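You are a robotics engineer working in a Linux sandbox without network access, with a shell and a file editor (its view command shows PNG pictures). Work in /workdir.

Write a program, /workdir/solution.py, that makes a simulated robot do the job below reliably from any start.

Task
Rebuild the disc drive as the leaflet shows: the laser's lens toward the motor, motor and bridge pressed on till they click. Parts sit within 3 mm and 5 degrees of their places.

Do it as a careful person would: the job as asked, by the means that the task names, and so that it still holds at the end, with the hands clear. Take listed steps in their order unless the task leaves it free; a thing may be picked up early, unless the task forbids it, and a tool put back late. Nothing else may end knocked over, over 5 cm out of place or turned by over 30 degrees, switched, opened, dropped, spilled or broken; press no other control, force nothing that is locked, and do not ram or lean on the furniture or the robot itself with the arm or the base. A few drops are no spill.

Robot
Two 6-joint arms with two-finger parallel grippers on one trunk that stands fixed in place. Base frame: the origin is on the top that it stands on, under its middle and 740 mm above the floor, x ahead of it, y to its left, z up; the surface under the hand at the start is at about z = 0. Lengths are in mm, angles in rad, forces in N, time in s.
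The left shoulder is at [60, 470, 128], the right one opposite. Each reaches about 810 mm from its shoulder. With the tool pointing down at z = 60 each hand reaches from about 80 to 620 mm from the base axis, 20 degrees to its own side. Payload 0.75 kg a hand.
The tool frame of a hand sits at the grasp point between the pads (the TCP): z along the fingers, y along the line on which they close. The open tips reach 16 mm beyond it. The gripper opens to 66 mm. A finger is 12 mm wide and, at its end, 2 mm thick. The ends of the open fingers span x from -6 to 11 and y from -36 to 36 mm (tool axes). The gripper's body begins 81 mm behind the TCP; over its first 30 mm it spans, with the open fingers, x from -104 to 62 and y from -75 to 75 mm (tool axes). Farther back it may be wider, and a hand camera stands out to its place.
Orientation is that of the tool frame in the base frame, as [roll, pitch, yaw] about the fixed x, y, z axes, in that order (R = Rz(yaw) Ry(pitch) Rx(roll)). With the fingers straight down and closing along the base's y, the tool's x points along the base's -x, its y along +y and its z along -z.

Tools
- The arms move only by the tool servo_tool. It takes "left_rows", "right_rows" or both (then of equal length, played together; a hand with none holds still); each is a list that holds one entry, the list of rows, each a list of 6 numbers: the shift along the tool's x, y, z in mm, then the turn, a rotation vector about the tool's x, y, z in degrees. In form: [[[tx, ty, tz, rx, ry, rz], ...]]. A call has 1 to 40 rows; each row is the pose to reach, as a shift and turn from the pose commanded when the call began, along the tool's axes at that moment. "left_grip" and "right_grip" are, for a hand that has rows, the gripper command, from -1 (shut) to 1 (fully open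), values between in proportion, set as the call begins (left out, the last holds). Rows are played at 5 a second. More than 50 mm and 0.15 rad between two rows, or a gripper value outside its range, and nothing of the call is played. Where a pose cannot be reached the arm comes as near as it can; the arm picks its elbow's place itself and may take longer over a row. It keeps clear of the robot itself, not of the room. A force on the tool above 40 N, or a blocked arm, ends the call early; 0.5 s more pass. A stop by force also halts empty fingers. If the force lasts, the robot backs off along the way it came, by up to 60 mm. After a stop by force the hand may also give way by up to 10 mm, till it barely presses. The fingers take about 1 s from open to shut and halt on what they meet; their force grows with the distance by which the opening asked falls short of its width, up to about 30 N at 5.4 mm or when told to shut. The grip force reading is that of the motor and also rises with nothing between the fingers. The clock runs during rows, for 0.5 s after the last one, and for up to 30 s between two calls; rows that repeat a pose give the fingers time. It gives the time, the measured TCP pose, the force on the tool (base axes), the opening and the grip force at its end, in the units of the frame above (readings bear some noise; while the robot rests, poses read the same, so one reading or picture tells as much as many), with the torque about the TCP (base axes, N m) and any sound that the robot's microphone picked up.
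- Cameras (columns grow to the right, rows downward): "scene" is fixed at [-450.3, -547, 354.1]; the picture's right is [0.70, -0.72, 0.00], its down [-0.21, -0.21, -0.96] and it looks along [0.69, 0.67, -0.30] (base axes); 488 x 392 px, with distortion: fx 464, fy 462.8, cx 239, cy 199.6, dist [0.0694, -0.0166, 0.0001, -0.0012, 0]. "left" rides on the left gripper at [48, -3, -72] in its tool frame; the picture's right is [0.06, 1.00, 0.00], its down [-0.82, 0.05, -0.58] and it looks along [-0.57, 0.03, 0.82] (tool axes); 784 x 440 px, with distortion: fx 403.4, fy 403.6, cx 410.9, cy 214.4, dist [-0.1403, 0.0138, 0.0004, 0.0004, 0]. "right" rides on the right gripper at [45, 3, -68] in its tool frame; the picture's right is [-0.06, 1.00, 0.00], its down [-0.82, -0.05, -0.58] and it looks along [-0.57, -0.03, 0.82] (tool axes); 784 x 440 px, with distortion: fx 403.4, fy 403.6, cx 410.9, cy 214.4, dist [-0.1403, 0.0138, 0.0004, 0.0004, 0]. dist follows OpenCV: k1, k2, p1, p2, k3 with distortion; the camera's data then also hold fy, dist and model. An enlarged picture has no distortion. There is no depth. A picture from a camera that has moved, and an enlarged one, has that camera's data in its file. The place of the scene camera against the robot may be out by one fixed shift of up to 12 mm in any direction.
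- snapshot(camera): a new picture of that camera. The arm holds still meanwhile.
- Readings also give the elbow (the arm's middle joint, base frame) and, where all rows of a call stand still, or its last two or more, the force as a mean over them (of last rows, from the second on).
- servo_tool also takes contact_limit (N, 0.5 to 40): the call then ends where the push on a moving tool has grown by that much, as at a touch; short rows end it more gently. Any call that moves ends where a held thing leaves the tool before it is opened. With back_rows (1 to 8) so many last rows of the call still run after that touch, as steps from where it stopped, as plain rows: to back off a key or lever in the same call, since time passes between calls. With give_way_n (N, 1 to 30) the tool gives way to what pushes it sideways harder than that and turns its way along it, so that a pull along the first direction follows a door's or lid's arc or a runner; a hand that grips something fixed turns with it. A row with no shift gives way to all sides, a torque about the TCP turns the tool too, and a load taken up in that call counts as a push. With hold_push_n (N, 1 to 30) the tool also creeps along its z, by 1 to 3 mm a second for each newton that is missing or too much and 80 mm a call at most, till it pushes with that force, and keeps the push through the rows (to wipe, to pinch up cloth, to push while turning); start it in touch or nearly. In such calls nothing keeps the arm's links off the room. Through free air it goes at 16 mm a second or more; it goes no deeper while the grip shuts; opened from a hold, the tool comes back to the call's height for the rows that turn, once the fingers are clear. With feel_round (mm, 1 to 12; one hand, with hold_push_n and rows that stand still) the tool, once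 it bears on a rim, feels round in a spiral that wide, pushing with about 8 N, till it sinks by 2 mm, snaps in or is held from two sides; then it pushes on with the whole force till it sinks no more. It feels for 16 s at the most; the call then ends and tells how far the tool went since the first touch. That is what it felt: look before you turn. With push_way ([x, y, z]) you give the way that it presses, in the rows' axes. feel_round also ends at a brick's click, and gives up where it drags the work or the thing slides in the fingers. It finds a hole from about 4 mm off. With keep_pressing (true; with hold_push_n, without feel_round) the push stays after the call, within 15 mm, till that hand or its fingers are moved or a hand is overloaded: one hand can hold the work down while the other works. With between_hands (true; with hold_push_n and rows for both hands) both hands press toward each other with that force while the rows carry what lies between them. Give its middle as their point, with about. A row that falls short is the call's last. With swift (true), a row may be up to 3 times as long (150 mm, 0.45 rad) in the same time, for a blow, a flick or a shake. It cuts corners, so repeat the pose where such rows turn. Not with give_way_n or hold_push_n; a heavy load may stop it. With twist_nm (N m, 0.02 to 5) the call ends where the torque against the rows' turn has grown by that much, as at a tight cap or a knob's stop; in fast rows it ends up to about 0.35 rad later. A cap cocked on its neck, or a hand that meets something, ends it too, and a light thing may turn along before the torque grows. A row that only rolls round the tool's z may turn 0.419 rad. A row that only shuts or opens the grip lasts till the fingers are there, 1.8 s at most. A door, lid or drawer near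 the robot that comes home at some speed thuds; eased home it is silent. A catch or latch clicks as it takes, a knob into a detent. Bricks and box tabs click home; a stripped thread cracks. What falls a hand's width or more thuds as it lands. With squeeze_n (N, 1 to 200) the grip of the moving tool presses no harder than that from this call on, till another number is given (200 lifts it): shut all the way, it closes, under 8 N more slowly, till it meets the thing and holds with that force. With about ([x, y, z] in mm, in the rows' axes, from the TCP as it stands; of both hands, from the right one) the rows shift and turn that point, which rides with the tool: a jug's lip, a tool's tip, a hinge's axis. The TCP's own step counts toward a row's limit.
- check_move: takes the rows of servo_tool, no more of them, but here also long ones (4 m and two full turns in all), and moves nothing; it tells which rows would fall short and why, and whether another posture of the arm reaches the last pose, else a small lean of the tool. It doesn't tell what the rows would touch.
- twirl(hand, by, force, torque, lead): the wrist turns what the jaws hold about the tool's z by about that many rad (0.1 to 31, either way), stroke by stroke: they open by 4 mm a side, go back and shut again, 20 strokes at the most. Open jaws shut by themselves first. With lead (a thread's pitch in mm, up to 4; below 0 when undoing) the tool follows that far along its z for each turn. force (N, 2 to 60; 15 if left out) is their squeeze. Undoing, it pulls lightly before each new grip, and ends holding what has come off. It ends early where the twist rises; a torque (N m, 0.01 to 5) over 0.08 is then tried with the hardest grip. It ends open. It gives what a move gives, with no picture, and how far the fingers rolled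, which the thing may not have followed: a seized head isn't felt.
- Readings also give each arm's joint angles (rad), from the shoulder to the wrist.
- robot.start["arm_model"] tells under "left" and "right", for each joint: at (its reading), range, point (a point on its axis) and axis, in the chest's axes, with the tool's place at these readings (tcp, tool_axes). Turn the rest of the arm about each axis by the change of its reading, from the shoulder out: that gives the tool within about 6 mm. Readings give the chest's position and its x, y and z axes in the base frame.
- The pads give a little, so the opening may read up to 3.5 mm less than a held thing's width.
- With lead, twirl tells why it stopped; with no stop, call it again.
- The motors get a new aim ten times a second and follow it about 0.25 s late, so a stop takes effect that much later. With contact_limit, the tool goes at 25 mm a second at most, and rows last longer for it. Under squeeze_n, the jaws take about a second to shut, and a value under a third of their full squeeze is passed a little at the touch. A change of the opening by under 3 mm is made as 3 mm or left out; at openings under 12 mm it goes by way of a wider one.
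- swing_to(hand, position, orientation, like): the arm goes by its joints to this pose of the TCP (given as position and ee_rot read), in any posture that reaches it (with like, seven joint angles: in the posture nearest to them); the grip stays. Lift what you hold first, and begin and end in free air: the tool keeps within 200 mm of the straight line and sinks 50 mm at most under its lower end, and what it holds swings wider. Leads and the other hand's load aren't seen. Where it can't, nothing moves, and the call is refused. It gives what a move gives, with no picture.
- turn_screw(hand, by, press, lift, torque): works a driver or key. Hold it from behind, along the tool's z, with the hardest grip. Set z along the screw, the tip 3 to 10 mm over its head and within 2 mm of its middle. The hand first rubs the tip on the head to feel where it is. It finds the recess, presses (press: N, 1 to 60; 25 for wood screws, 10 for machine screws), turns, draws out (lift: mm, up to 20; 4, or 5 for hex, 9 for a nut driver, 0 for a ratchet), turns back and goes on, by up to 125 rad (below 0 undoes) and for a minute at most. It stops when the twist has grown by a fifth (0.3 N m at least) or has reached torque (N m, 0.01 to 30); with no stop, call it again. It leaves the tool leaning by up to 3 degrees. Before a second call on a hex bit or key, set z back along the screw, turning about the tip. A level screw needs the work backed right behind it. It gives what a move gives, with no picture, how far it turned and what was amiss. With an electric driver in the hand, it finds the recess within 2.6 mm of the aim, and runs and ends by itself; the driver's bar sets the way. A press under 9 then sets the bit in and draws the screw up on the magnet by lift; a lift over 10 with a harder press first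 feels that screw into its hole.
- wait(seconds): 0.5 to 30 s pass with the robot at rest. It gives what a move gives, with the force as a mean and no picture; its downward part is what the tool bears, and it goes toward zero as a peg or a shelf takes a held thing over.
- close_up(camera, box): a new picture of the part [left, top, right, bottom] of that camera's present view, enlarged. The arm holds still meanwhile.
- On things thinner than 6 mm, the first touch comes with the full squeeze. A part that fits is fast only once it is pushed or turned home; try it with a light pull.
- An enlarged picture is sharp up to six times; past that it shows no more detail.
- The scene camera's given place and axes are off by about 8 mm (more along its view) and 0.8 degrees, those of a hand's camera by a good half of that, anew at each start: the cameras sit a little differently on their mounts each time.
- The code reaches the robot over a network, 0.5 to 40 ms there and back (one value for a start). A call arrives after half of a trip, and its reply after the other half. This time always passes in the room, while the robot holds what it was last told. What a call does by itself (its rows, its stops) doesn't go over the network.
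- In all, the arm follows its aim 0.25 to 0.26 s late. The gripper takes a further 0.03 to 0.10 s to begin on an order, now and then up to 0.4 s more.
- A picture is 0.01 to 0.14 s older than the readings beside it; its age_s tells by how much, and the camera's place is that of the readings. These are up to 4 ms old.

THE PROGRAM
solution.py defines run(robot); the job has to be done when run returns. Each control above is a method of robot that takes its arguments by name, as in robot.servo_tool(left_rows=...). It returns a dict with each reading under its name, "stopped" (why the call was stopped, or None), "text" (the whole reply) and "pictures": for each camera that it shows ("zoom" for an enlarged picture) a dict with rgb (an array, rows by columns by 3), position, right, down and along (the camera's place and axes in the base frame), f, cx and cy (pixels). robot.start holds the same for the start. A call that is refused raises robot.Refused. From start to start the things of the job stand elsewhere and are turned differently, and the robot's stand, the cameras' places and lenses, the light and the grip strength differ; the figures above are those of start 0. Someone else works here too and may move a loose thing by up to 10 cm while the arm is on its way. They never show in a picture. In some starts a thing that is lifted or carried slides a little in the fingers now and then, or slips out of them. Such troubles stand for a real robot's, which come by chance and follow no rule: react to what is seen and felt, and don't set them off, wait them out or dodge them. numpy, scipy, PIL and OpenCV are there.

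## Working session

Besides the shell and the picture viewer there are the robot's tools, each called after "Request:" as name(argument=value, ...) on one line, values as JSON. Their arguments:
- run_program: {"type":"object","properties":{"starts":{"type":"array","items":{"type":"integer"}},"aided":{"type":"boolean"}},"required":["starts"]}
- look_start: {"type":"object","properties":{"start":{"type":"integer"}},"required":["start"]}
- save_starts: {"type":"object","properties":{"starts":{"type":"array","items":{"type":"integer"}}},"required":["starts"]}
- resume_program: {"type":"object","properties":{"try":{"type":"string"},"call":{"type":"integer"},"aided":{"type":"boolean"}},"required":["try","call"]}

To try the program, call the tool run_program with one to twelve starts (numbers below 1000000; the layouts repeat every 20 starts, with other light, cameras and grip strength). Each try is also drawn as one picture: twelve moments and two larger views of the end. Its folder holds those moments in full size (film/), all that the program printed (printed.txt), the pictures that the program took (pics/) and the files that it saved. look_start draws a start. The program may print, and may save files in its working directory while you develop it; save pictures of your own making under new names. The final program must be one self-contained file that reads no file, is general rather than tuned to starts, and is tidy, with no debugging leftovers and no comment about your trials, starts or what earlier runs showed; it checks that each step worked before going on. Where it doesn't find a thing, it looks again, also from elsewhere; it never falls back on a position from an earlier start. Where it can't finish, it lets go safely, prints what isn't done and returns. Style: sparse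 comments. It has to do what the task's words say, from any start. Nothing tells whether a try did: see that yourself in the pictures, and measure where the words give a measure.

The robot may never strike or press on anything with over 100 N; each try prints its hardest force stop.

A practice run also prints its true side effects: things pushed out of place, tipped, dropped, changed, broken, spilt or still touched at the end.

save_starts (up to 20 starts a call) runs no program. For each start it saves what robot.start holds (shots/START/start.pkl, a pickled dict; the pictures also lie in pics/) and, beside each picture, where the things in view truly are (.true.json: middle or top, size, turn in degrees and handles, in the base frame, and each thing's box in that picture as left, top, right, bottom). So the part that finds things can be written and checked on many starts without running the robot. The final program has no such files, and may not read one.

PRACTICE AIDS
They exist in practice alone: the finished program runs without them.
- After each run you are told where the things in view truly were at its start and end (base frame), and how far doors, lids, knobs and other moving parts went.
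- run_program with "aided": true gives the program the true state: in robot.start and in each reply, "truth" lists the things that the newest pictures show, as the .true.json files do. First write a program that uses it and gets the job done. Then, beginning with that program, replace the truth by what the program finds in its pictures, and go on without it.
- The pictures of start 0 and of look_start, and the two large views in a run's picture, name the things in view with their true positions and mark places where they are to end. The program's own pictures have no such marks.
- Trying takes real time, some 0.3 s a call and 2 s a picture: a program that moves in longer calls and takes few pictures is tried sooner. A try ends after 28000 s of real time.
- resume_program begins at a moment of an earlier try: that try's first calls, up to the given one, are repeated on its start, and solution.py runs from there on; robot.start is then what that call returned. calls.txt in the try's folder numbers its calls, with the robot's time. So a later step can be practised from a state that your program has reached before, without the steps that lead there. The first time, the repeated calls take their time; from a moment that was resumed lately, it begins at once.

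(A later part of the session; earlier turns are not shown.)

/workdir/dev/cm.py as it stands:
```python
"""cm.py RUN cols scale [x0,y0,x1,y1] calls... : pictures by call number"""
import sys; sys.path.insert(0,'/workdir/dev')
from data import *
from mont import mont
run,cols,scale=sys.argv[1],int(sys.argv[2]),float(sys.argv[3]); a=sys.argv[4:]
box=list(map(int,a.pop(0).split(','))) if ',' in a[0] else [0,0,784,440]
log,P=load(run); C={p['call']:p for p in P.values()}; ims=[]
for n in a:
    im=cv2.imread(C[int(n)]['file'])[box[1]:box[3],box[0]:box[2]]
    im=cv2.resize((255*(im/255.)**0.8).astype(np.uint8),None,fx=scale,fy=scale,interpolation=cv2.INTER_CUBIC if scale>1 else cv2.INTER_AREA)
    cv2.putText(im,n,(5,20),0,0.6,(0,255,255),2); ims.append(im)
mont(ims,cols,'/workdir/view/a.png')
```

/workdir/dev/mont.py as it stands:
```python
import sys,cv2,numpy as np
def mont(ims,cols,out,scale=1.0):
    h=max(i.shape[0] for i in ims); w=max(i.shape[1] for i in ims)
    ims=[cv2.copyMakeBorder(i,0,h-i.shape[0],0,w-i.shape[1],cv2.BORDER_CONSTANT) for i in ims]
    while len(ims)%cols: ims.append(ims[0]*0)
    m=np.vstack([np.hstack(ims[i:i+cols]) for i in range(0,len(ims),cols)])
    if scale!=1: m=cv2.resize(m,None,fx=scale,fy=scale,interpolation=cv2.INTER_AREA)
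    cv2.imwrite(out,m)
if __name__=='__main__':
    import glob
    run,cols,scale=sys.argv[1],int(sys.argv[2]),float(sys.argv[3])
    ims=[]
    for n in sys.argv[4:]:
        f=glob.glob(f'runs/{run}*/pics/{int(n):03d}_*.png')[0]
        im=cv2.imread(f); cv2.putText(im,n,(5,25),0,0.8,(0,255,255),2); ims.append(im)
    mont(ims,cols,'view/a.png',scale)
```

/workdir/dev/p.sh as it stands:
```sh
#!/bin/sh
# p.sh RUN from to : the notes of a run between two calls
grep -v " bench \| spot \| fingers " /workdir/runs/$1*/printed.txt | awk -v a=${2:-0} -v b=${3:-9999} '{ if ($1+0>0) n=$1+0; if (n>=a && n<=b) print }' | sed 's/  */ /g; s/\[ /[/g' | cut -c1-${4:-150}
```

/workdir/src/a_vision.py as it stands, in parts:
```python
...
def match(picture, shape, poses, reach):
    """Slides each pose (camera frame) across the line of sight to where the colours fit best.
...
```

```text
truly, at the start (base frame, mm): rubber damper middle [164.0, 147.0, 14.0], turned 178.0 degrees; rubber damper middle [188.0, -283.0, 14.0], turned -26.0 degrees; rubber damper middle [114.0, -217.0, 14.0], turned 10.0 degrees; laser deck middle [175.0, 258.0, 22.0], turned -90.0 degrees; laser block middle [374.0, -268.0, 16.0], turned 140.0 degrees; large gear middle [357.0, -107.0, 17.0], turned 122.0 degrees; small gear middle [217.0, -140.0, 17.0], turned 140.0 degrees; disc clamp middle [81.0, 237.0, 19.0], turned 105.0 degrees; spindle motor middle [229.0, -265.0, 18.0], turned -127.0 degrees; clamp bridge middle [310.0, 248.0, 22.0], turned -90.0 degrees; yellow cloth middle [299.0, -464.0, 26.0], its own corners [[300.0, -482.0, 1.0], [291.0, -358.0, 1.0], [277.0, -543.0, 15.0], [320.0, -577.0, 1.0]], 20% lying open; red power plug middle [240.0, -650.0, 7.0], turned -90.0 degrees; drive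 leaflet middle [492.0, 28.0, 133.0], turned -90.0 degrees; drive chassis middle [225.0, 28.0, 34.0], turned -90.0 degrees; drive board middle [225.0, 28.0, 8.0], turned -90.0 degrees
truly, at the end (base frame, mm): rubber damper middle [177.0, 30.0, 17.0], turned -22.0 degrees; rubber damper middle [177.0, 70.0, 17.0], turned 22.0 degrees; laser deck middle [226.0, 50.0, 28.0], turned -90.0 degrees; laser block middle [251.0, 50.0, 34.0], turned -90.0 degrees; large gear middle [179.0, -18.0, 20.0], turned 71.0 degrees; small gear middle [210.0, -18.0, 20.0], turned 165.0 degrees; disc clamp middle [206.0, 50.0, 59.0], turned 165.0 degrees; clamp bridge middle [205.0, 28.0, 56.0], turned -90.0 degrees; yellow cloth middle [299.0, -464.0, 26.0], its own corners [[300.0, -482.0, 1.0], [291.0, -358.0, 1.0], [277.0, -543.0, 15.0], [320.0, -577.0, 1.0]], 20% lying open; red power plug middle [240.0, -650.0, 7.0], turned -90.0 degrees; drive leaflet middle [492.0, 28.0, 133.0], turned -90.0 degrees; drive chassis middle [225.0, 28.0, 34.0], turned -90.0 degrees; drive board middle [225.0, 28.0, 8.0], turned -90.0 degrees
0.6 -0.6]
317 in hand bridge score 0.75 m 0.76 n 475 change [ 1.1  0.  -0.4 -0.6  0.1 -0.1] open 39.1 True
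317 line up [-0.2  0.4 19.6] turn 0.5
319 bench left 3.4 0.7 303 [-0.1  0.1  0.3]
319 in hand bridge score 0.76 m 0.77 n 475 change [-0.  0.  0.  0. -0.  0.] open 39.1 True
319 line up [-0.1 -0.5 12.2] turn 0.5
321 bench left 3.3 0.75 291 [-0.1  0.1 -0.2]
321 in hand bridge score 0.77 m 0.78 n 474 change [-0.   0.   0.  -0.2 -0.   0. ] open 39.1 True
321 lowered to -1.5 [ 0.1 -0.6  0.8] turn 0.2 force [ 0.3 -1.6  7. ] None
322 press 7 -0.1 [-0.8  2.2  9.2] None
323 press 11 -0.2 [-1.  -4.3 13.5] None
324 press 15 -0.3 [-0.1 -1.6 16.9] None
325 heard snap
325 press 19 -1.3 [-0.1 -0.5 18.9] None
329 bench left 3.1 0.69 546 [ 0.3 -0.3 -0.2]
329 verify bridge [-20.4  -0.2  49.6] yaw -0.0 tilt 1.5 q 0.50 (e 0.73 m 0.72 c 0.46) off [-0.4 -0.2 -0.4]
329 ===== disc clamp t 535.4
329 plan left cost 2.2 seat tool [-146.  208.   37.] [-0.01  0.01 -1.  ] [-0.15  0.99  0.01]
334 shaken 0.56 0.61
334 bench left 3.2 0.56 710 [ 1.   0.3 -0.7]
334 inspect disc clamp [-144.1  208.1    7. ] yaw -0.4 tilt 0.5 q 0.51 (e 0.69 m 0.71 c 0.54) moved [ 2.9 -2.5 -0.5]
334 plan left cost 0.9 seat tool [-143.  205.   37.] [ 0.    0.01 -1.  ] [-0.25  0.97  0.01]
337 take miss [ 0.9 -0.9 -0.9] None [-0.2 -1.   2.9]
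338 gripped 16.3 32.6
344 shaken 0.57 0.61
344 bench left 3.2 0.61 354 [-1.7 -3.5 -0.6]
344 in hand disc clamp score 0.65 m 0.70 n 173 change [ 0.7 -0.  -1.4  0.5 -0.7  0. ] open 16.3 True
344 base 0.62 633 [-0.5 -0.9 -0.6  0.2 -1.2  0.3]
344 line up [-1.3 -1.1 19.5] turn 0.8
347 bench left 3.2 0.61 320 [-0.1  0.1  0.2]
347 in hand disc clamp score 0.66 m 0.71 n 173 change [-0.   0.  -0.  -0.1 -0.1 -0. ] open 16.3 True
347 base 0.5 632 [ 0.4  0.3 -1.  -0.9 -0.8  0.1]
347 line up [-0.8 -1.2 12.3] turn 0.8
350 bench left 3.2 0.59 331 [ 0.2 -0.  -0.1]
350 in hand disc clamp score 0.67 m 0.72 n 173 change [ 0.1 -0.  -0.1  0.1  0.1  0. ] open 16.3 True
350 base 0.54 621 [ 0.2  0.  -1.1 -0.8 -0.7  0.2]
350 line up [ 0.6 -0.1 10.9] turn 0.7
352 bench left 3.3 0.63 281 [-0.1  0.9  0.4]
352 in hand disc clamp score 0.76 m 0.78 n 173 change [-0.   0.1  0.  -0.2  0.   0.1] open 16.3 True
352 lowered to -1.5 [-0.  -0.8  0.4] turn 0.6 force [ 0.1 -1.   8.4] None
355 bench left 3.0 0.61 457 [-0.2 -1.2 -0.6]
355 verify disc clamp [-19.1  21.2  45.7] yaw -5.4 tilt 1.2 q 0.72 (e 0.82 m 0.81 c 0.79) off [ 0.9 -0.8 -3.3]
the drive is rebuilt
calls 358 pics 80 real 1488 cpu 137 began 75327

start 115: the program ran to its end; ended at 1190 s after 523 calls; force stops 0; side effects: none; picture: runs/015_start115/film.png
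truly, at the start (base frame, mm): rubber damper middle [175.0, -205.0, 14.0], turned 73.0 degrees; rubber damper middle [270.0, -253.0, 14.0], turned 19.0 degrees; rubber damper middle [102.0, -236.0, 6.0], turned -89.0 degrees; rubber damper middle [169.0, -297.0, 14.0], turned -119.0 degrees; laser deck middle [225.0, 208.0, 22.0], turned -90.0 degrees; laser block middle [117.0, -168.0, 13.0], turned 65.0 degrees; large gear middle [389.0, -53.0, 17.0], turned 83.0 degrees; small gear middle [432.0, -319.0, 14.0], turned -99.0 degrees; disc clamp middle [267.0, 98.0, 19.0], turned -108.0 degrees; spindle motor middle [330.0, -339.0, 18.0], turned 11.0 degrees; clamp bridge middle [360.0, 198.0, 22.0], turned -90.0 degrees; drive chassis middle [275.0, -22.0, 34.0], turned -90.0 degrees; drive board middle [275.0, -22.0, 8.0], turned -90.0 degrees; drive leaflet middle [542.0, -22.0, 133.0], turned -90.0 degrees
truly, at the end (base frame, mm): rubber damper middle [323.0, 20.0, 17.0], turned 87.0 degrees; rubber damper middle [323.0, -20.0, 17.0], turned 53.0 degrees; rubber damper middle [227.0, -20.0, 17.0], turned -105.0 degrees; laser deck middle [272.0, 9.0, 31.0], turned -90.0 degrees; laser block middle [117.0, -168.0, 13.0], turned 65.0 degrees; large gear middle [229.0, -67.0, 20.0], turned 51.0 degrees; small gear middle [260.0, -67.0, 20.0], turned -32.0 degrees; disc clamp middle [267.0, 98.0, 19.0], turned -108.0 degrees; spindle motor middle [330.0, -339.0, 18.0], turned 11.0 degrees; clamp bridge middle [360.0, 198.0, 22.0], turned -90.0 degrees; yellow cloth middle [349.0, -513.0, 26.0], its own corners [[350.0, -531.0, 1.0], [341.0, -408.0, 1.0], [327.0, -593.0, 15.0], [370.0, -627.0, 1.0]], 20% lying open; red power plug middle [290.0, -700.0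, 7.0], turned -90.0 degrees; drive board middle [275.0, -22.0, 8.0], turned -90.0 degrees; drive chassis middle [275.0, -22.0, 34.0], turned -90.0 degrees; drive leaflet middle [542.0, -22.0, 133.0], turned -90.0 degrees
101. -222.  196.] ['deck']
449 bench right 2.5 0.76 1126 [-0.5 -0.2  0.3]
449 search 26.0 right [ -17. -157.  196.] ['deck']
453 bench right 3.1 0.79 1077 [-0.4 -0.7 -0.2]
453 search 15.1 left [-100.  295.  201.] ['deck']
458 bench left 2.5 0.67 1265 [0.1 0.2 0.4]
458 search 9.9 left [  4. 371. 201.] ['deck']
461 bench left 2.6 0.69 1217 [-0.3 -0.4  0.3]
461 search 7.2 right [-104. -288.  196.] ['deck']
466 bench right 2.4 0.73 1496 [ 0.   0.1 -0.1]
466 search 5.3 right [-329. -343.  196.] ['deck']
469 bench right 2.8 0.72 307 [-0.   0.8  0.7]
469 search 4.4 right [ 12. -24. 181.] ['deck']
472 bench right 2.8 0.77 1271 [ 0.1 -0.3 -0. ]
472   spot deck [17. -3. 15.] [47.1 27.9  7.8] yaw -90.0 tilt 1.5 q 0.50 (e 1.00 m 0.99 c 0.25)
472 plan right cost 19.3 seat tool [47. 28. 28.] [-0.    0.15 -0.99] [-0.   -0.99 -0.15]
475 bench right 3.5 0.62 972 [-0.5 -0.4 -0.7]
475 inspect deck [49.1 33.7  1.1] yaw -90.3 tilt 0.2 q 0.16 (e 0.43 m 0.41 c 0.15) moved [ 2.   5.6 -6.8]
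475   spot deck [-142.  404.   15.] [-135.3  430.6    7.4] yaw -156.4 tilt 12.2 q 0.36 (e 0.54 m 0.49 c 0.54)
trouble: the deck is not where it was seen
475 search 40.4 right [-29. -90. 196.] ['deck']
478 bench right 2.4 0.73 2107 [ 0.1  0.7 -0.1]
478   spot deck [-60. -70.  15.] [-19.6 -57.4   6.1] yaw -179.4 tilt 4.8 q 0.32 (e 0.77 m 0.62 c 0.17)
478 search 12.1 right [-104.  -17.  196.] ['deck']
481 bench right 2.5 0.74 2184 [-0.2  0.6 -0.5]
481 search 4.5 right [ 56. -24. 196.] ['deck']
484 bench right 2.6 0.76 2065 [ 1.2 -0.4 -0.3]
484 search 2.0 right [ -22. -274.  196.] ['deck']
487 bench right 2.6 0.85 656 [-1.3 -0.9  0.2]
487 search 1.4 left [-31. 285. 201.] ['deck']
493 bench left 2.5 0.65 1279 [0.  0.  0.1]
493 search 0.8 left [-81. 335. 201.] ['deck']
496 bench left 2.6 0.58 1320 [-0.5  0.5 -0.4]
496 search 0.4 right [ -79. -165.  196.] ['deck']
501 bench right 2.3 0.67 2397 [ 0.1  0.2 -0.5]
501 search 0.3 right [  36. -309.  196.] ['deck']
505 bench right 5.0 0.99 220 [ 0.1 -0.   0.5]
505 search 0.2 right [-274. -157.  196.] ['deck']
508 bench right 2.7 0.73 946 [ 0.7 -0.3  0.3]
508 search 0.2 left [120. 341. 201.] ['deck']
513 bench left 2.7 0.63 1098 [0.9 0.1 0.5]
513 search 0.2 left [-167.  246.  184.] ['deck']
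517 bench left 4.8 0.0 0 [ 115.5 -234.6 -248.2]
517 search 0.1 left [102.  43. 184.] ['deck']
521 bench left 3.2 0.82 866 [-0.8 -0.6  0.8]
trouble: no deck was found
not fitted: deck, motor, laser block, bridge, disc clamp
calls 524 pics 133 real 2413 cpu 547 began 75325
```

```bash
cd /workdir; for r in runs/015*; do echo $r; awk '{ if ($1+0>0) n=$1+0 } /=====/ {s=$3" "$4} /trouble|bump|recalibrating|heard.*(thud|pop)/ {print "   ", n, s, "|", $0}' $r/printed.txt | cut -c1-130; done
```

```text
runs/015_start100
    249 large gear | trouble: the large gear is not where it was seen
    347 laser block | trouble: the laser block has shifted in the fingers
runs/015_start103
    225 large gear | trouble: the large gear is not where it was seen
runs/015_start104
    223 motor t | trouble: the motor is not where it was seen
    292 laser block | trouble: the laser block does not sit right
runs/015_start106
    89 damper t | trouble: the damper is not where it was seen
    152 damper t | trouble: the damper has shifted in the fingers
runs/015_start108
    334 laser block | trouble: the laser block has shifted in the fingers
    397 laser block | trouble: the laser block has shifted in the fingers
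    425 laser block | trouble: the laser block has shifted in the fingers
    501 laser block | trouble: the laser block has shifted in the fingers
    540 laser block | trouble: the laser block has shifted in the fingers
    573 laser block | trouble: the laser block has shifted in the fingers
    605 laser block | trouble: the laser block has shifted in the fingers
    701 disc clamp | 701 recalibrating
runs/015_start109
    114 damper t | trouble: the damper is not where it was seen
runs/015_start111
    80 damper t | trouble: there is no free way
    104 damper t | trouble: there is no free way
    104 damper t | trouble: there is no free way
runs/015_start112
    72 damper t | trouble: the damper has shifted in the fingers
runs/015_start113
    156 damper t | trouble: the damper has shifted in the fingers
    541 bridge t | trouble: the bridge would not go in
    659 bridge t | trouble: the bridge would not go in
    757 bridge t | trouble: the bridge would not go in
runs/015_start114
runs/015_start115
    63 damper t | trouble: the damper is not where it was seen
    208 deck t | trouble: the deck left the fingers
    256 deck t | trouble: no deck was found
    300 deck t | trouble: no deck was found
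    345 deck t | trouble: no deck was found
    397 deck t | trouble: no deck was found
    438 deck t | trouble: no deck was found
    475 deck t | trouble: the deck is not where it was seen
    521 deck t | trouble: no deck was found
runs/015_start127
```

```bash
cd /workdir; grep -n "===== deck" runs/015_start115/printed.txt; dev/p.sh 015_start115 200 330 140
```

```text
192:194 ===== deck t 327.2
200 inspect deck [-50.6 229.9 17.4] yaw 0.1 tilt 0.3 q 0.55 (e 0.85 m 0.84 c 0.42) moved [-0.3 -0.6 1.2]
200 plan left cost 0.1 seat tool [-48. 230. 34.] [-0. 0. -1.] [-1. -0. 0.]
203 take miss [1. 1. -0.6] None [-0.6 -0.2 1.9]
204 gripped 55.4 31.7
208 stopped stopped in row 14 (left hand): the held thing left the tool; the commanded pose is now the measured one
trouble: the deck left the fingers
210 search 82.0 left [-31. 89. 201.] ['deck']
213 search 25.0 left [-80. 130. 201.] ['deck']
216 search 10.7 left [-130. 190. 201.] ['deck']
219 search 5.2 left [12. 7. 184.] ['deck']
222 search 2.5 left [-123. 271. 201.] ['deck']
225 search 2.1 right [-104. -288. 196.] ['deck']
231 search 1.5 right [-228. -269. 196.] ['deck']
234 search 1.1 right [58. -54. 181.] ['deck']
238 search 0.6 left [45. 366. 201.] ['deck']
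243 search 0.5 left [-252. 269. 201.] ['deck']
246 search 0.3 left [11. 401. 201.] ['deck']
250 shaken 0.56 0.99
250 search 0.3 right [-76. -422. 196.] ['deck']
trouble: no deck was found
256 search 145.2 right [-104. -91. 196.] ['deck']
259 search 59.9 right [-79. -165. 196.] ['deck']
262 search 35.4 left [-31. 212. 201.] ['deck']
267 search 26.3 left [-100. 295. 201.] ['deck']
270 search 15.6 right [-22. -299. 196.] ['deck']
276 search 10.2 right [-228. -319. 196.] ['deck']
279 search 7.0 right [-25. -408. 196.] ['deck']
282 search 6.1 left [-4. 367. 201.] ['deck']
287 search 7.1 left [-116. 160. 184.] ['deck']
291 search 4.8 left [205. 221. 201.] ['deck']
294 search 2.5 left [-123. 246. 201.] ['deck']
297 search 2.2 left [35. 0. 184.] ['deck']
trouble: no deck was found
300 search 147.6 left [-105. 91. 201.] ['deck']
303 search 64.5 left [-31. 212. 201.] ['deck']
306 search 33.9 right [-101. -222. 196.] ['deck']
311 search 25.7 right [-17. -157. 196.] ['deck']
315 search 15.3 left [-100. 295. 201.] ['deck']
320 search 10.1 left [4. 371. 201.] ['deck']
323 search 7.3 right [-104. -288. 196.] ['deck']
328 search 5.2 right [-254. -237. 196.] ['deck']
```

```bash
cd /workdir; python3 dev/cm.py 015_start115 2 0.9 209 212 215 218; sed -n 200,215p runs/015_start115/printed.txt | cut -c1-160; python3 dev/cmds.py 015_start115 203 210
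```

```text
trouble: the deck left the fingers
210 search 82.0 left [-31.  89. 201.] ['deck']
213 bench left 3.0 0.73 2033 [-0.2 -0.2  0.2]
213 search 25.0 left [-80. 130. 201.] ['deck']
216 bench left 3.1 0.63 1979 [-0.4 -0.3 -0.2]
216   spot deck [-60.  68.  15.] [-27.6  55.7   3.4] yaw 0.3 tilt 11.1 q 0.33 (e 0.81 m 0.70 c 0.21)
216   spot deck [57. 68. 15.] [30.  54.9 -0.6] yaw -0.6 tilt 11.3 q 0.31 (e 0.70 m 0.56 c 0.24)
216 search 10.7 left [-130.  190.  201.] ['deck']
219 bench left 3.1 0.64 2167 [-0.6 -0.3 -0.6]
219 search 5.2 left [ 12.   7. 184.] ['deck']
222 bench left 3.4 0.84 1173 [-0.3 -0.3  0. ]
222 search 2.5 left [-123.  271.  201.] ['deck']
225 bench left 3.2 0.65 1120 [-2.3  0.3 -1.3]
225 search 2.1 right [-104. -288.  196.] ['deck']
231 bench right 2.6 0.73 1400 [ 0.3  0.3 -0.1]
231 search 1.5 right [-228. -269.  196.] ['deck']
203 l 7 dq [ -3.   33.2  23.4   9.5 -55.7  -5.6] lead [-2.9 -1.2  2.4 -0.1  0.2 -2.9] tau [-0.2 -0.5 -0.3 -0.1  0.2  0. ] F [-0.6 -0.2  1.9]  
204 l 8 dq [-0.2  0.7 -0.  -0.  -0.6 -0.1] lead [-2.7 -1.9  2.5 -0.   0.8 -2.8] tau [-0.3 -1.1 -1.  -0.1  0.   0. ] F [-0.3 -1.   3.8]  
205 l 6 dq [  0.4 -26.   -8.    3.6  46.1   3.2] lead [  1.2 -20.2 -11.2   2.1   4.3  -2.6] tau [-0.2  1.3  0.9 -0.1 -0.2 -0. ] F [-0.5 -0.5 -4.8]  
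208 l 18 dq [ -148.2   576.9 -1069.7    -1.6   489.1  -152.9] lead [ -2.2  16.7  66.8  -1.8 -99.2   0.4] tau [-0.  -0.7 -1.6 -0.1 -1.  -0. ] F [ 2.4 -5.2  1.2]  STOP
209 l 3 dq [ 0.5 -0.3  0.8 -2.7  1.   0.9] lead [-0.5  0.3 -0.8  2.7 -1.  -0.9] tau [-0.1 -0.6 -1.1 -0.  -0.5  0. ] F [ 1.5 -3.2  1.3]  
210 l 7 dq [  0.3 -28.2 -80.1   3.2  93.3  -4.3] lead [ -1.6 -19.7  -8.5   2.9   0.5  -2.2] tau [-0.3  1.1  0.5 -0.1 -0.3  0. ] F [-0.3 -0.6 -2.5]  Traceback (most recent call last):
  File "/workdir/dev/cm.py", line 9, in <module>
    im=cv2.imread(C[int(n)]['file'])[box[1]:box[3],box[0]:box[2]]
                  ~^^^^^^^^
KeyError: 209
```

View /workdir/runs/015_start115/film.png

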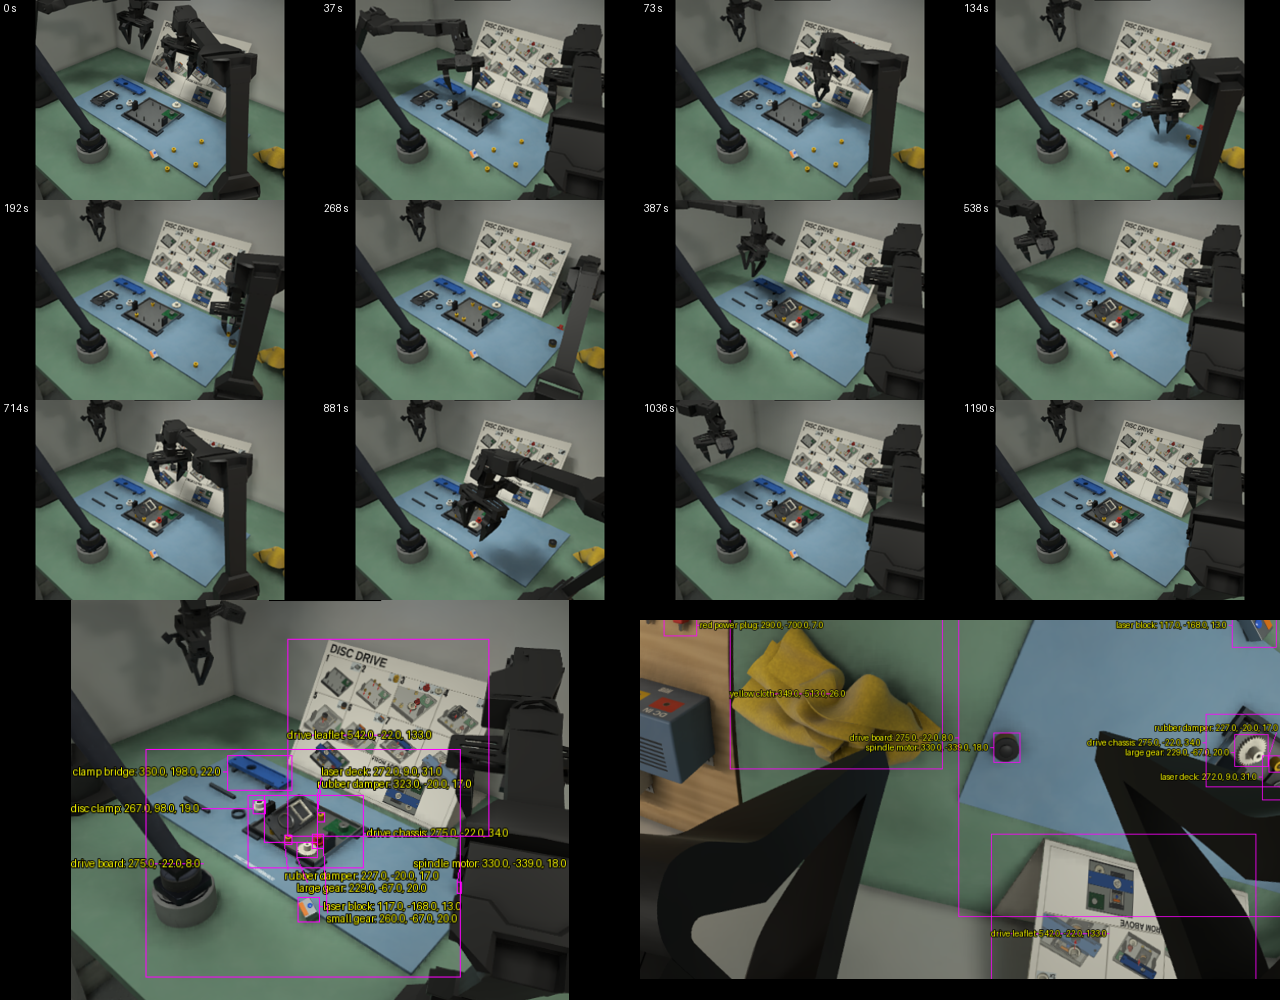

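```bash
cd /workdir; python3 dev/cm.py 015_start115 2 0.9 213 216 219 222
```

```text
(no output)
```

View /workdir/view/a.png

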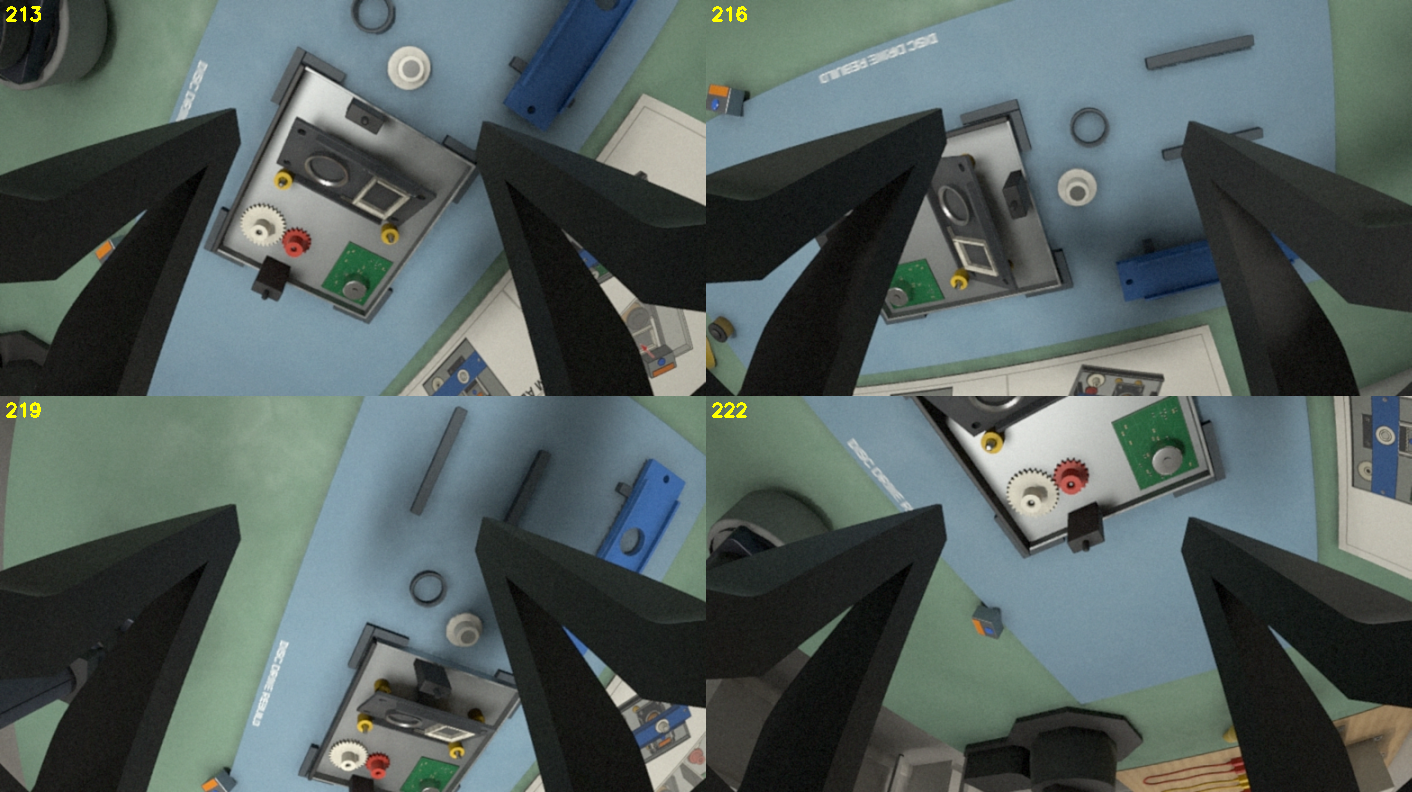

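```bash
cd /workdir; dev/p.sh 015_start108 305 440 150
```

```text
306 in hand laser block score 0.86 m 0.85 n 141 change [-1.3 0.1 -2.6 -0.1 -3.9 0.2] open 20.9 True
306 base 0.89 348 [-0.1 1.1 0.1 -0.5 -0.7 0.2]
306 line up [-3. -0.9 18.7] turn 2.6
309 in hand laser block score 0.79 m 0.78 n 142 change [0.9 0.3 0.5 -0.9 4.2 -0.2] open 20.9 True
309 base 0.87 372 [-0.1 0.9 0.2 -0.4 -0.8 0.2]
309 line up [-0.9 2.2 8.3] turn 4.4
313 in hand laser block score 0.88 m 0.86 n 138 change [1.4 -0.4 -2.2 1.3 0.8 0.2] open 20.9 True
313 base 0.87 383 [-0.1 0.8 0.2 -0.5 -0.7 0.2]
313 line up [-2.7 1.6 12.1] turn 1.9
316 in hand laser block score 0.87 m 0.86 n 136 change [-0.1 -0.3 -0.3 1.1 -0.8 0.5] open 20.9 True
316 base 0.84 381 [-0.1 0.7 0.2 -0.5 -0.6 0.3]
316 line up [-1.6 0.6 7.5] turn 1.5
319 in hand laser block score 0.88 m 0.88 n 136 change [0.2 -0. 0. 0. 0.9 -0.1] open 20.9 True
319 base 0.85 382 [-0. 0.7 0.4 -0.2 -0.8 0.3]
319 line up [-1.4 1. 7.7] turn 0.5
323 in hand laser block score 0.88 m 0.87 n 138 change [-0.2 -0.3 0.1 1.1 -0.6 0.1] open 20.9 True
323 base 0.85 392 [0. 0.6 0.4 -0.2 -0.7 0.3]
323 line up [-0.7 0.2 6.9] turn 1.3
325 in hand laser block score 0.86 m 0.85 n 136 change [0.9 0.2 0. -0.7 3.3 0. ] open 20.9 True
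325 lowered to -1.5 [-1. 2.5 2.5] turn 2.6 force [0.2 -2.2 8.4] None
327 in hand laser block score 0.86 m 0.85 n 135 change [-1.2 -0.1 0.1 0.5 -4.3 -0. ] open 20.9 True
327 base 0.83 382 [-0. 0.8 0.4 -0.3 -0.8 0.3]
327 line up [-1.7 2. 11. ] turn 2.0
331 in hand laser block score 0.86 m 0.85 n 138 change [0.2 -0.2 0. 0.7 0.7 0.2] open 20.9 True
331 base 0.86 380 [-0.1 0.7 0.3 -0.2 -0.8 0.3]
331 line up [-1.4 0.5 9.8] turn 1.2
334 in hand laser block score 0.84 m 0.83 n 137 change [0.3 -0.3 -0.5 0.9 0.4 0.2] open 20.9 True
334 base 0.86 382 [-0. 0.7 0.4 -0.2 -0.7 0.3]
334 line up [-1. 0.9 8.8] turn 1.1
trouble: the laser block has shifted in the fingers
340 in hand laser block score 0.85 m 0.82 n 140 change [-2.3 0.9 2.6 -2.9 -3.6 -0.1] open 20.9 True
344 inspect laser block [-29. -206.1 8. ] yaw 150.2 tilt 0.8 q 0.78 (e 0.87 m 0.86 c 0.79) moved [1.5 1.9 -6.2]
344 plan right cost 8.9 seat tool [-25. -199. 33.] [-0.15 -0.27 -0.95] [-0.47 -0.83 0.31]
348 inspect laser block [-28.9 -205.9 3.9] yaw 150.2 tilt 0.2 q 0.75 (e 0.89 m 0.89 c 0.71) moved [0.1 0.1 -4.1]
348 plan right cost 7.0 seat tool [-25. -200. 29.] [-0.15 -0.25 -0.96] [-0.47 -0.83 0.29]
351 take miss [-0. 0.7 0.3] None [0.6 1.9 1.9]
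352 gripped 20.9 32.7
360 in hand laser block score 0.81 m 0.78 n 141 change [0.5 0.2 -2.2 -0.7 1.6 0.1] open 20.9 True
360 base 0.91 345 [-0.1 0.9 0.3 -0.1 -0.4 0.2]
360 line up [-0.5 -2.4 18.2] turn 2.0
364 in hand laser block score 0.85 m 0.84 n 141 change [-0.8 -0. -0.7 0.2 -4. -0. ] open 20.9 True
364 base 0.89 369 [-0.2 0.7 0.2 -0.5 -0.7 0.2]
364 line up [-2.1 -0.5 9.9] turn 3.5
368 in hand laser block score 0.82 m 0.81 n 143 change [-0.3 0.1 -0.5 -0.2 -1.9 -0.1] open 20.9 True
368 base 0.89 381 [-0.2 0.9 0.2 -0.4 -0.8 0.2]
368 line up [-1.4 0.2 11.1] turn 1.7
372 in hand laser block score 0.82 m 0.80 n 141 change [0.7 0. 0.8 0. 3.9 -0.2] open 20.9 True
372 base 0.88 375 [-0.2 0.9 0.3 -0.3 -0.7 0.2]
372 line up [-0.9 1.4 6.5] turn 3.8
376 in hand laser block score 0.86 m 0.85 n 142 change [-0.7 -0. -0.4 0. -3.1 0. ] open 20.9 True
376 base 0.89 383 [-0.1 0.8 0.3 -0.4 -0.7 0.2]
376 line up [-0.4 0.3 9.9] turn 2.7
378 in hand laser block score 0.83 m 0.82 n 142 change [0.1 -0. 0.1 0.1 0.3 -0.1] open 20.9 True
378 lowered to -1.5 [0.3 4.1 3.6] turn 2.3 force [-0.2 -0.9 8.1] None
380 in hand laser block score 0.81 m 0.79 n 142 change [-0.5 0.1 -0.9 -0.6 -3. -0.1] open 20.9 True
380 base 0.85 347 [-0.1 0.8 0.3 -0.6 -0.8 0.2]
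380 line up [0.2 5.6 14.7] turn 4.1
383 in hand laser block score 0.86 m 0.84 n 142 change [0.9 -0.1 1.1 0.4 4.6 -0. ] open 20.9 True
383 base 0.9 369 [-0.2 0.9 0.2 -0.2 -0.8 0.1]
383 line up [-1.3 2.3 9.3] turn 4.6
385 in hand laser block score 0.84 m 0.83 n 141 change [0.4 -0.1 0.3 0.2 2.2 0.3] open 20.9 True
385 base 0.87 380 [-0.2 0.8 0.3 -0.4 -0.7 0.2]
385 line up [-0.7 1.5 8.5] turn 2.4
389 in hand laser block score 0.85 m 0.84 n 140 change [1.4 -0.6 -2.5 1.8 0.3 0.3] open 20.9 True
389 base 0.86 385 [-0.2 0.7 0.2 -0.5 -0.7 0.3]
389 line up [-2.6 1.3 10.9] turn 2.0
393 in hand laser block score 0.89 m 0.89 n 138 change [-0.1 -0.2 0.2 0.6 0.1 0.3] open 20.9 True
393 base 0.86 385 [-0.1 0.6 0.4 -0.1 -0.8 0.3]
393 line up [-1.3 0.7 6.9] turn 0.7
397 in hand laser block score 0.86 m 0.86 n 137 change [-0. -0.2 -0.1 0.5 -0.6 0.2] open 20.9 True
397 base 0.87 383 [-0.1 0.6 0.3 -0.1 -0.9 0.3]
397 line up [-1.7 1.1 9. ] turn 0.7
trouble: the laser block has shifted in the fingers
402 in hand laser block score 0.87 m 0.85 n 138 change [0.7 0.4 0.1 -1.6 3.1 -0.3] open 20.9 False
406 inspect laser block [-30.6 -209.1 4. ] yaw 150.4 tilt 0.2 q 0.78 (e 0.89 m 0.89 c 0.76) moved [0.3 0.3 -6. ]
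406 plan right cost 10.9 seat tool [-27. -203. 29.] [-0.15 -0.25 -0.96] [-0.47 -0.83 0.29]
410 inspect laser block [-31.4 -209.1 4.4] yaw 150.1 tilt 3.6 q 0.77 (e 0.90 m 0.90 c 0.72) moved [-0.4 -0.1 0.4]
410 plan right cost 10.0 seat tool [-26. -203. 29.] [-0.2 -0.25 -0.95] [-0.46 -0.83 0.32]
413 take miss [-0.5 -0.2 -2.4] None [-1.5 -2.6 0.5]
414 gripped 20.9 32.8
421 in hand laser block score 0.79 m 0.76 n 142 change [0.3 0.4 -2.4 -0.8 0.9 -0.4] open 20.9 True
421 base 0.91 353 [-0.1 0.8 0.2 -0.3 -0.7 0.2]
421 line up [-0.8 -1.3 18. ] turn 1.2
425 in hand laser block score 0.87 m 0.84 n 134 change [1.2 -0.7 -2.5 2.4 -0.7 0.5] open 20.9 True
425 base 0.83 381 [-0.2 0.7 0.3 -0.6 -0.6 0.3]
425 line up [-1.3 1.5 11.8] turn 2.4
trouble: the laser block has shifted in the fingers
431 in hand laser block score 0.86 m 0.84 n 140 change [-2.2 0.3 2.3 -1. -3.8 0.2] open 20.9 True
435 inspect laser block [-27.9 -207.1 7.8] yaw 150.1 tilt 1.0 q 0.75 (e 0.85 m 0.82 c 0.78) moved [1.4 1.3 -5.8]
435 plan right cost 12.9 seat tool [-24. -200. 33.] [-0.15 -0.27 -0.95] [-0.48 -0.82 0.31]
439 inspect laser block [-27.8 -207. 3.9] yaw 150.3 tilt 0.2 q 0.76 (e 0.90 m 0.89 c 0.72) moved [0.1 -0.1 -3.8]
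439 plan right cost 11.0 seat tool [-24. -201. 29.] [-0.15 -0.25 -0.96] [-0.47 -0.83 0.29]
```

```bash
cd /workdir; dev/p.sh 015_start113 440 560 150 | grep -v "in hand"
```

```text
442 verify laser block [25.3 22.9 25.7] yaw 0.5 tilt 1.3 q 0.64 (e 0.92 m 0.91 c 0.48) off [0.2 0.9 -1.2]
442 ===== bridge t 651.3
442 plan left cost 2.1 seat tool [84. 218. 34.] [0.01 0.01 -1. ] [-0. 1. 0.01]
448 inspect bridge [84.7 221.8 17. ] yaw -0.0 tilt 0.2 q 0.57 (e 0.80 m 0.81 c 0.50) moved [0.3 1.3 -0.1]
448 plan left cost -0.9 seat tool [85. 219. 34.] [-0. -0. -1.] [0. 1. -0.]
451 take miss [-1.2 0.1 -0.1] None [0.8 -1. 2.2]
452 gripped 39.3 29.0
458 line up [-4.7 -0.4 18. ] turn 1.1
462 line up [1.3 -1.6 13.5] turn 0.1
466 line up [1.2 -0.2 12.9] turn 0.3
469 line up [0.5 -0.4 10.5] turn 0.1
471 lowered to -1.5 [1. -1.1 8.9] turn 0.3 force [0.6 -2.2 14.9] None
473 line up [3. -4.1 21.8] turn 0.9
475 line up [1.1 -0.2 10.9] turn 0.3
478 line up [1.3 -0.6 10.7] turn 0.3
482 line up [0.6 0.9 9.9] turn 0.3
484 lowered to -1.5 [1.2 -0.2 8.9] turn 0.5 force [0.2 -2.9 15.1] None
486 line up [1.5 0.1 16.7] turn 0.6
490 line up [1.2 0.5 12.5] turn 0.2
494 line up [0.8 -0.6 12.7] turn 0.2
498 line up [2.1 -1.3 10. ] turn 0.1
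500 line up [0.4 -0.3 11.7] turn 0.1
502 lowered to -1.5 [2.5 -1.3 8.9] turn 0.3 force [-0.7 -1.2 15.9] None
504 line up [5.5 -0.8 17.9] turn 0.4
508 line up [0.5 -0.5 11.6] turn 0.2
510 lowered to -1.5 [-0.6 -0.6 7.4] turn 0.2 force [-1.2 1.7 15.3] None
512 line up [1. -1.9 15.7] turn 0.3
514 line up [1. 0.1 11.8] turn 0.1
518 line up [1.8 -0.5 12. ] turn 0.2
522 line up [0.6 -0.4 13.5] turn 0.2
524 lowered to -1.5 [1.5 -0.2 8.9] turn 0.1 force [-0.1 -0.8 15.8] None
526 line up [1.9 1.6 16.4] turn 0.3
529 line up [1. -0.5 9. ] turn 0.3
533 line up [1.9 0.1 12.5] turn 0.2
537 line up [1.1 -1. 11.5] turn 0.2
539 line up [0.5 -0. 11.9] turn 0.1
541 lowered to -1.5 [1. -1.8 8.9] turn 0.3 force [-2. 3.1 17.3] None
trouble: the bridge would not go in
551 inspect bridge [85.2 222.5 17.9] yaw 0.4 tilt 0.3 q 0.55 (e 0.80 m 0.78 c 0.47) moved [1.2 -0.3 -0.2]
551 plan left cost 3.0 seat tool [85. 220. 35.] [-0. 0. -1.] [-0.01 1. 0. ]
555 inspect bridge [85.3 222.6 17.5] yaw 0.4 tilt 0.1 q 0.54 (e 0.78 m 0.78 c 0.49) moved [0.1 0.1 -0.4]
555 plan left cost 1.1 seat tool [85. 220. 34.] [0. -0. -1.] [-0.01 1. -0. ]
558 take miss [-0.1 -0.8 0.3] None [0.8 -0.7 1.9]
559 gripped 39.3 30.0
```

```bash
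cd /workdir; cat > dev/t_stats.py <<'EOF'
import sys,re,glob,collections,numpy as np,os
rows=collections.defaultdict(list)
for d in sorted(sum((glob.glob('/workdir/runs/%s*'%a) for a in sys.argv[1:]),[])):
    f=d+'/notes.txt' if os.path.exists(d+'/notes.txt') else d+'/printed.txt'
    kind=None;last=None;n=0;side=None;nl=0
    for l in open(f):
        m=re.match(r'\d+ ===== (.*) t ',l)
        if m: kind=m[1]
        m=re.match(r'\d+ bench (\w+)',l)
        if m: side=m[1]
        m=re.match(r'\d+ line up \[(.*)\] turn (.*)',l)
        if m: last=np.r_[np.array(m[1].split(),float),float(m[2])]; nl+=1
        m=re.match(r'(\d+) lowered to (\S+) \[(.*?)\] turn (\S+) force \[(.*?)\]',l)
        if m and last is not None:
            p=np.array(m[3].split(),float); h=float(m[2])
            ok=np.hypot(*p[:2])<2.8 and p[2]<max(h+4,3.5 if kind in('motor','bridge') else 0)
            rows[kind].append((os.path.basename(d),int(m[1]),side,nl,last,p,ok,float(m[5].split()[2]))); last=None; nl=0
for k,v in rows.items():
    print(k,len(v),'ok',sum(r[6] for r in v),'looks/try %.1f'%np.mean([r[3] for r in v]),'mean in',np.mean([r[5] for r in v if r[6]],0).round(2),'sd',np.std([r[5] for r in v if r[6]],0).round(2))
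    for r in v:
        if not r[6]: print('    ',r[0],r[1],r[2],r[3],r[4],r[5],r[7])
EOF
python3 dev/t_stats.py 014_start102 014_start105 014_start110 015
```

```text
damper 78 ok 60 looks/try 3.0 mean in [-0.19  0.08 13.61] sd [0.35 0.42 0.99]
     014_start102 137 right 3 [-0.7  0.5 23.3  0.8] [-0.1  1.2 17.3] 7.9
     014_start110 104 right 3 [ 0.   0.8 23.7  0.4] [ 0.2  0.7 17.7] 9.3
     014_start110 112 right 2 [ 0.2  0.4 25.6  1.7] [ 0.5  0.3 17.3] 10.6
     014_start110 121 right 3 [-0.   0.5 24.3  1.5] [ 1.   0.2 17.3] 9.1
     015_start100 106 right 2 [ 0.2  0.6 24.2  1.5] [ 0.4  1.1 17.9] 8.6
     015_start100 114 right 3 [ 0.4  0.8 26.   1.4] [ 0.2  0.6 17. ] 9.1
     015_start100 120 right 2 [ 0.1  0.7 23.8  1.1] [ 3.4  1.7 18.7] 8.5
     015_start106 112 right 3 [ 0.5  0.6 23.1  3.4] [ 0.7  0.7 18. ] 7.6
     015_start106 126 right 5 [-0.1  0.3 23.6  2.5] [ 0.1  1.4 20.6] 8.7
     015_start106 138 right 4 [-0.5  0.2 26.5  0.8] [ 0.6  1.2 18. ] 10.0
     015_start106 144 right 2 [ 0.5  0.5 24.5  1.7] [-0.7  1.1 20. ] 9.4
     015_start106 150 right 2 [-0.3 -0.5 24.6  2.5] [ 0.8  2.5 20.4] 8.4
     015_start113 134 right 4 [ 1.   0.5 24.4  1.4] [ 0.4  1.  18.4] 10.1
     015_start113 142 right 2 [ 0.2  0.6 24.7  1.4] [ 0.2  1.1 18.6] 9.7
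     015_start113 154 right 3 [ 0.8 -0.2 23.7  1.7] [ 3.1  0.4 21. ] 9.0
     015_start113 200 right 7 [ 1.2 -1.2 24.6  1.3] [-0.2  1.3 18.2] 8.7
     015_start113 207 right 2 [ 0.8  0.  23.   1.5] [ 0.2  0.9 18.6] 9.2
     015_start113 217 right 3 [ 0.2  0.8 24.4  1.2] [ 1.   0.9 20. ] 8.4
small gear 16 ok 16 looks/try 2.9 mean in [-0.21  0.12  6.49] sd [0.22 0.4  0.7 ]
large gear 15 ok 15 looks/try 3.1 mean in [-0.29  0.23  6.12] sd [0.26 0.34 0.57]
deck 14 ok 14 looks/try 2.2 mean in [ 0.46 -0.23 -0.01] sd [0.28 0.29 0.2 ]
motor 14 ok 14 looks/try 3.0 mean in [0.36 0.34 1.54] sd [0.49 0.69 0.14]
laser block 25 ok 15 looks/try 4.5 mean in [-0.43  0.01  0.43] sd [0.77 0.49 0.74]
     014_start105 312 right 4 [ 0.7 -0.9  7.7  0.5] [-1.7 -0.3  3. ] 1.6
     015_start104 270 right 3 [ 0.7  0.2 10.3  0.7] [1.9 1.1 5.2] 15.1
     015_start104 276 right 2 [-0.1  0.1  7.8  0.2] [0.  0.8 4.3] 13.0
     015_start104 282 right 2 [ 0.6 -0.1  8.9  0.6] [2.7 0.5 5.2] 13.3
     015_start108 325 right 6 [-0.7  0.2  6.9  1.3] [-1.   2.5  2.5] 8.4
     015_start108 378 right 8 [-0.4  0.3  9.9  2.7] [0.3 4.1 3.6] 8.1
     015_start108 473 right 14 [-0.6  0.4  9.5  0.8] [0.6 1.7 3. ] 12.7
     015_start108 495 right 6 [-1.8 -0.1  8.7  2.9] [-0.2  3.2  2.9] 7.1
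     015_start108 571 right 10 [-0.7  0.4  8.1  3.5] [-0.5  3.5  6.3] 11.1
     015_start109 306 right 6 [-0.4 -1.4  9.9  0.4] [ 1.8 -0.5  3.3] 11.2
bridge 46 ok 14 looks/try 3.6 mean in [-0.2  -0.46  1.11] sd [0.48 0.27 0.28]
     015_start100 407 left 4 [ 0.4 -0.3 11.4  0.2] [ 0.  -0.8  7.9] 18.4
     015_start100 413 left 2 [ 0.1 -0.7 12.6  0. ] [-0.2 -0.5  7.7] -1.7
     015_start100 424 left 3 [ 0.3 -0.6 12.7  0.3] [ 2.5 -1.8  9.1] 18.0
     015_start104 333 left 2 [-0.1 -0.1 12.   0.2] [-0.3 -0.6  7.6] 15.2
     015_start104 340 left 2 [-0.  -0.6 12.4  0.5] [ 0.3 -0.9  8.4] 16.8
     015_start104 346 left 2 [ 0.2 -0.4 13.3  0.2] [ 2.3 -0.9  9. ] 18.1
     015_start106 375 left 2 [ 0.2 -0.6 12.5  0.1] [ 0.1 -0.2  4.5] 14.5
     015_start106 392 left 5 [ 0.7 -0.9 13.4  0.1] [ 0.2 -0.6  8. ] -0.8
     015_start106 408 left 5 [ 0.9 -0.3 13.7  0.2] [ 4.  -2.4  8.9] -0.8
     015_start111 294 left 3 [ 0.5  0.3 11.6  0.2] [ 0.1 -0.9  7.4] 18.1
     015_start113 471 left 4 [ 0.5 -0.4 10.5  0.1] [ 1.  -1.1  8.9] 14.9
     015_start113 484 left 4 [0.6 0.9 9.9 0.3] [ 1.2 -0.2  8.9] 15.1
     015_start113 502 left 5 [ 0.4 -0.3 11.7  0.1] [ 2.5 -1.3  8.9] 15.9
     015_start113 510 left 2 [ 0.5 -0.5 11.6  0.2] [-0.6 -0.6  7.4] 15.3
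     015_start113 524 left 4 [ 0.6 -0.4 13.5  0.2] [ 1.5 -0.2  8.9] 15.8
     015_start113 541 left 5 [ 0.5 -0.  11.9  0.1] [ 1.  -1.8  8.9] 17.3
     015_start113 578 left 4 [ 0.7 -0.3 11.4  0.3] [ 1.4 -1.4  8.9] 16.5
     015_start113 601 left 6 [-0.4 -2.2 12.1  0.3] [ 2.5 -2.2  8.9] 16.7
     015_start113 613 left 3 [ 0.6 -0.3 10.8  0.2] [ 3.2 -2.2  8.9] 15.8
     015_start113 628 left 5 [ 0.3 -0.6 12.2  0.4] [-0.7 -0.6  7.4] 15.9
     015_start113 639 left 3 [ 0.9  0.3 12.3  0.4] [1.5 0.7 8.9] 16.4
     015_start113 659 left 6 [ 0.  -0.1 12.7  0.3] [ 0.5 -2.4  8.9] 15.8
     015_start113 689 left 2 [ 0.1 -0.7 11.4  0.2] [ 0.5 -1.5  8.6] 16.6
     015_start113 697 left 2 [ 0.1 -0.6 12.1  0.2] [ 0.7 -1.5  8.7] 19.1
     015_start113 709 left 4 [ 0.1 -0.9 11.2  0.3] [ 3.  -1.7  8.9] 15.9
     015_start113 723 left 4 [ 0.3 -0.7 11.4  0.2] [-0.5 -0.5  7.4] 14.6
     015_start113 747 left 6 [-0.3  0.   8.7  0.3] [0.1 0.5 4.6] 13.7
     015_start113 757 left 3 [ 0.7 -0.6 12.2  0.1] [ 1.5 -3.7  8.8] 15.6
     015_start113 795 left 4 [-0.3 -0.8 11.4  0.2] [-0.  -1.4  8.2] 14.7
     015_start113 817 left 6 [ 0.6 -0.3 13.5  0.1] [ 1.4 -1.8  8.9] 16.3
     015_start113 838 left 6 [ 1.3 -1.  11.7  0.3] [ 3.9 -1.5  8.9] 17.9
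     015_start127 336 left 3 [-0.4 -0.6 13.6  0.3] [-0.2 -0.7  7.7] 19.1
disc clamp 14 ok 14 looks/try 2.8 mean in [ 0.04 -0.27  0.04] sd [0.37 0.49 0.65]
```

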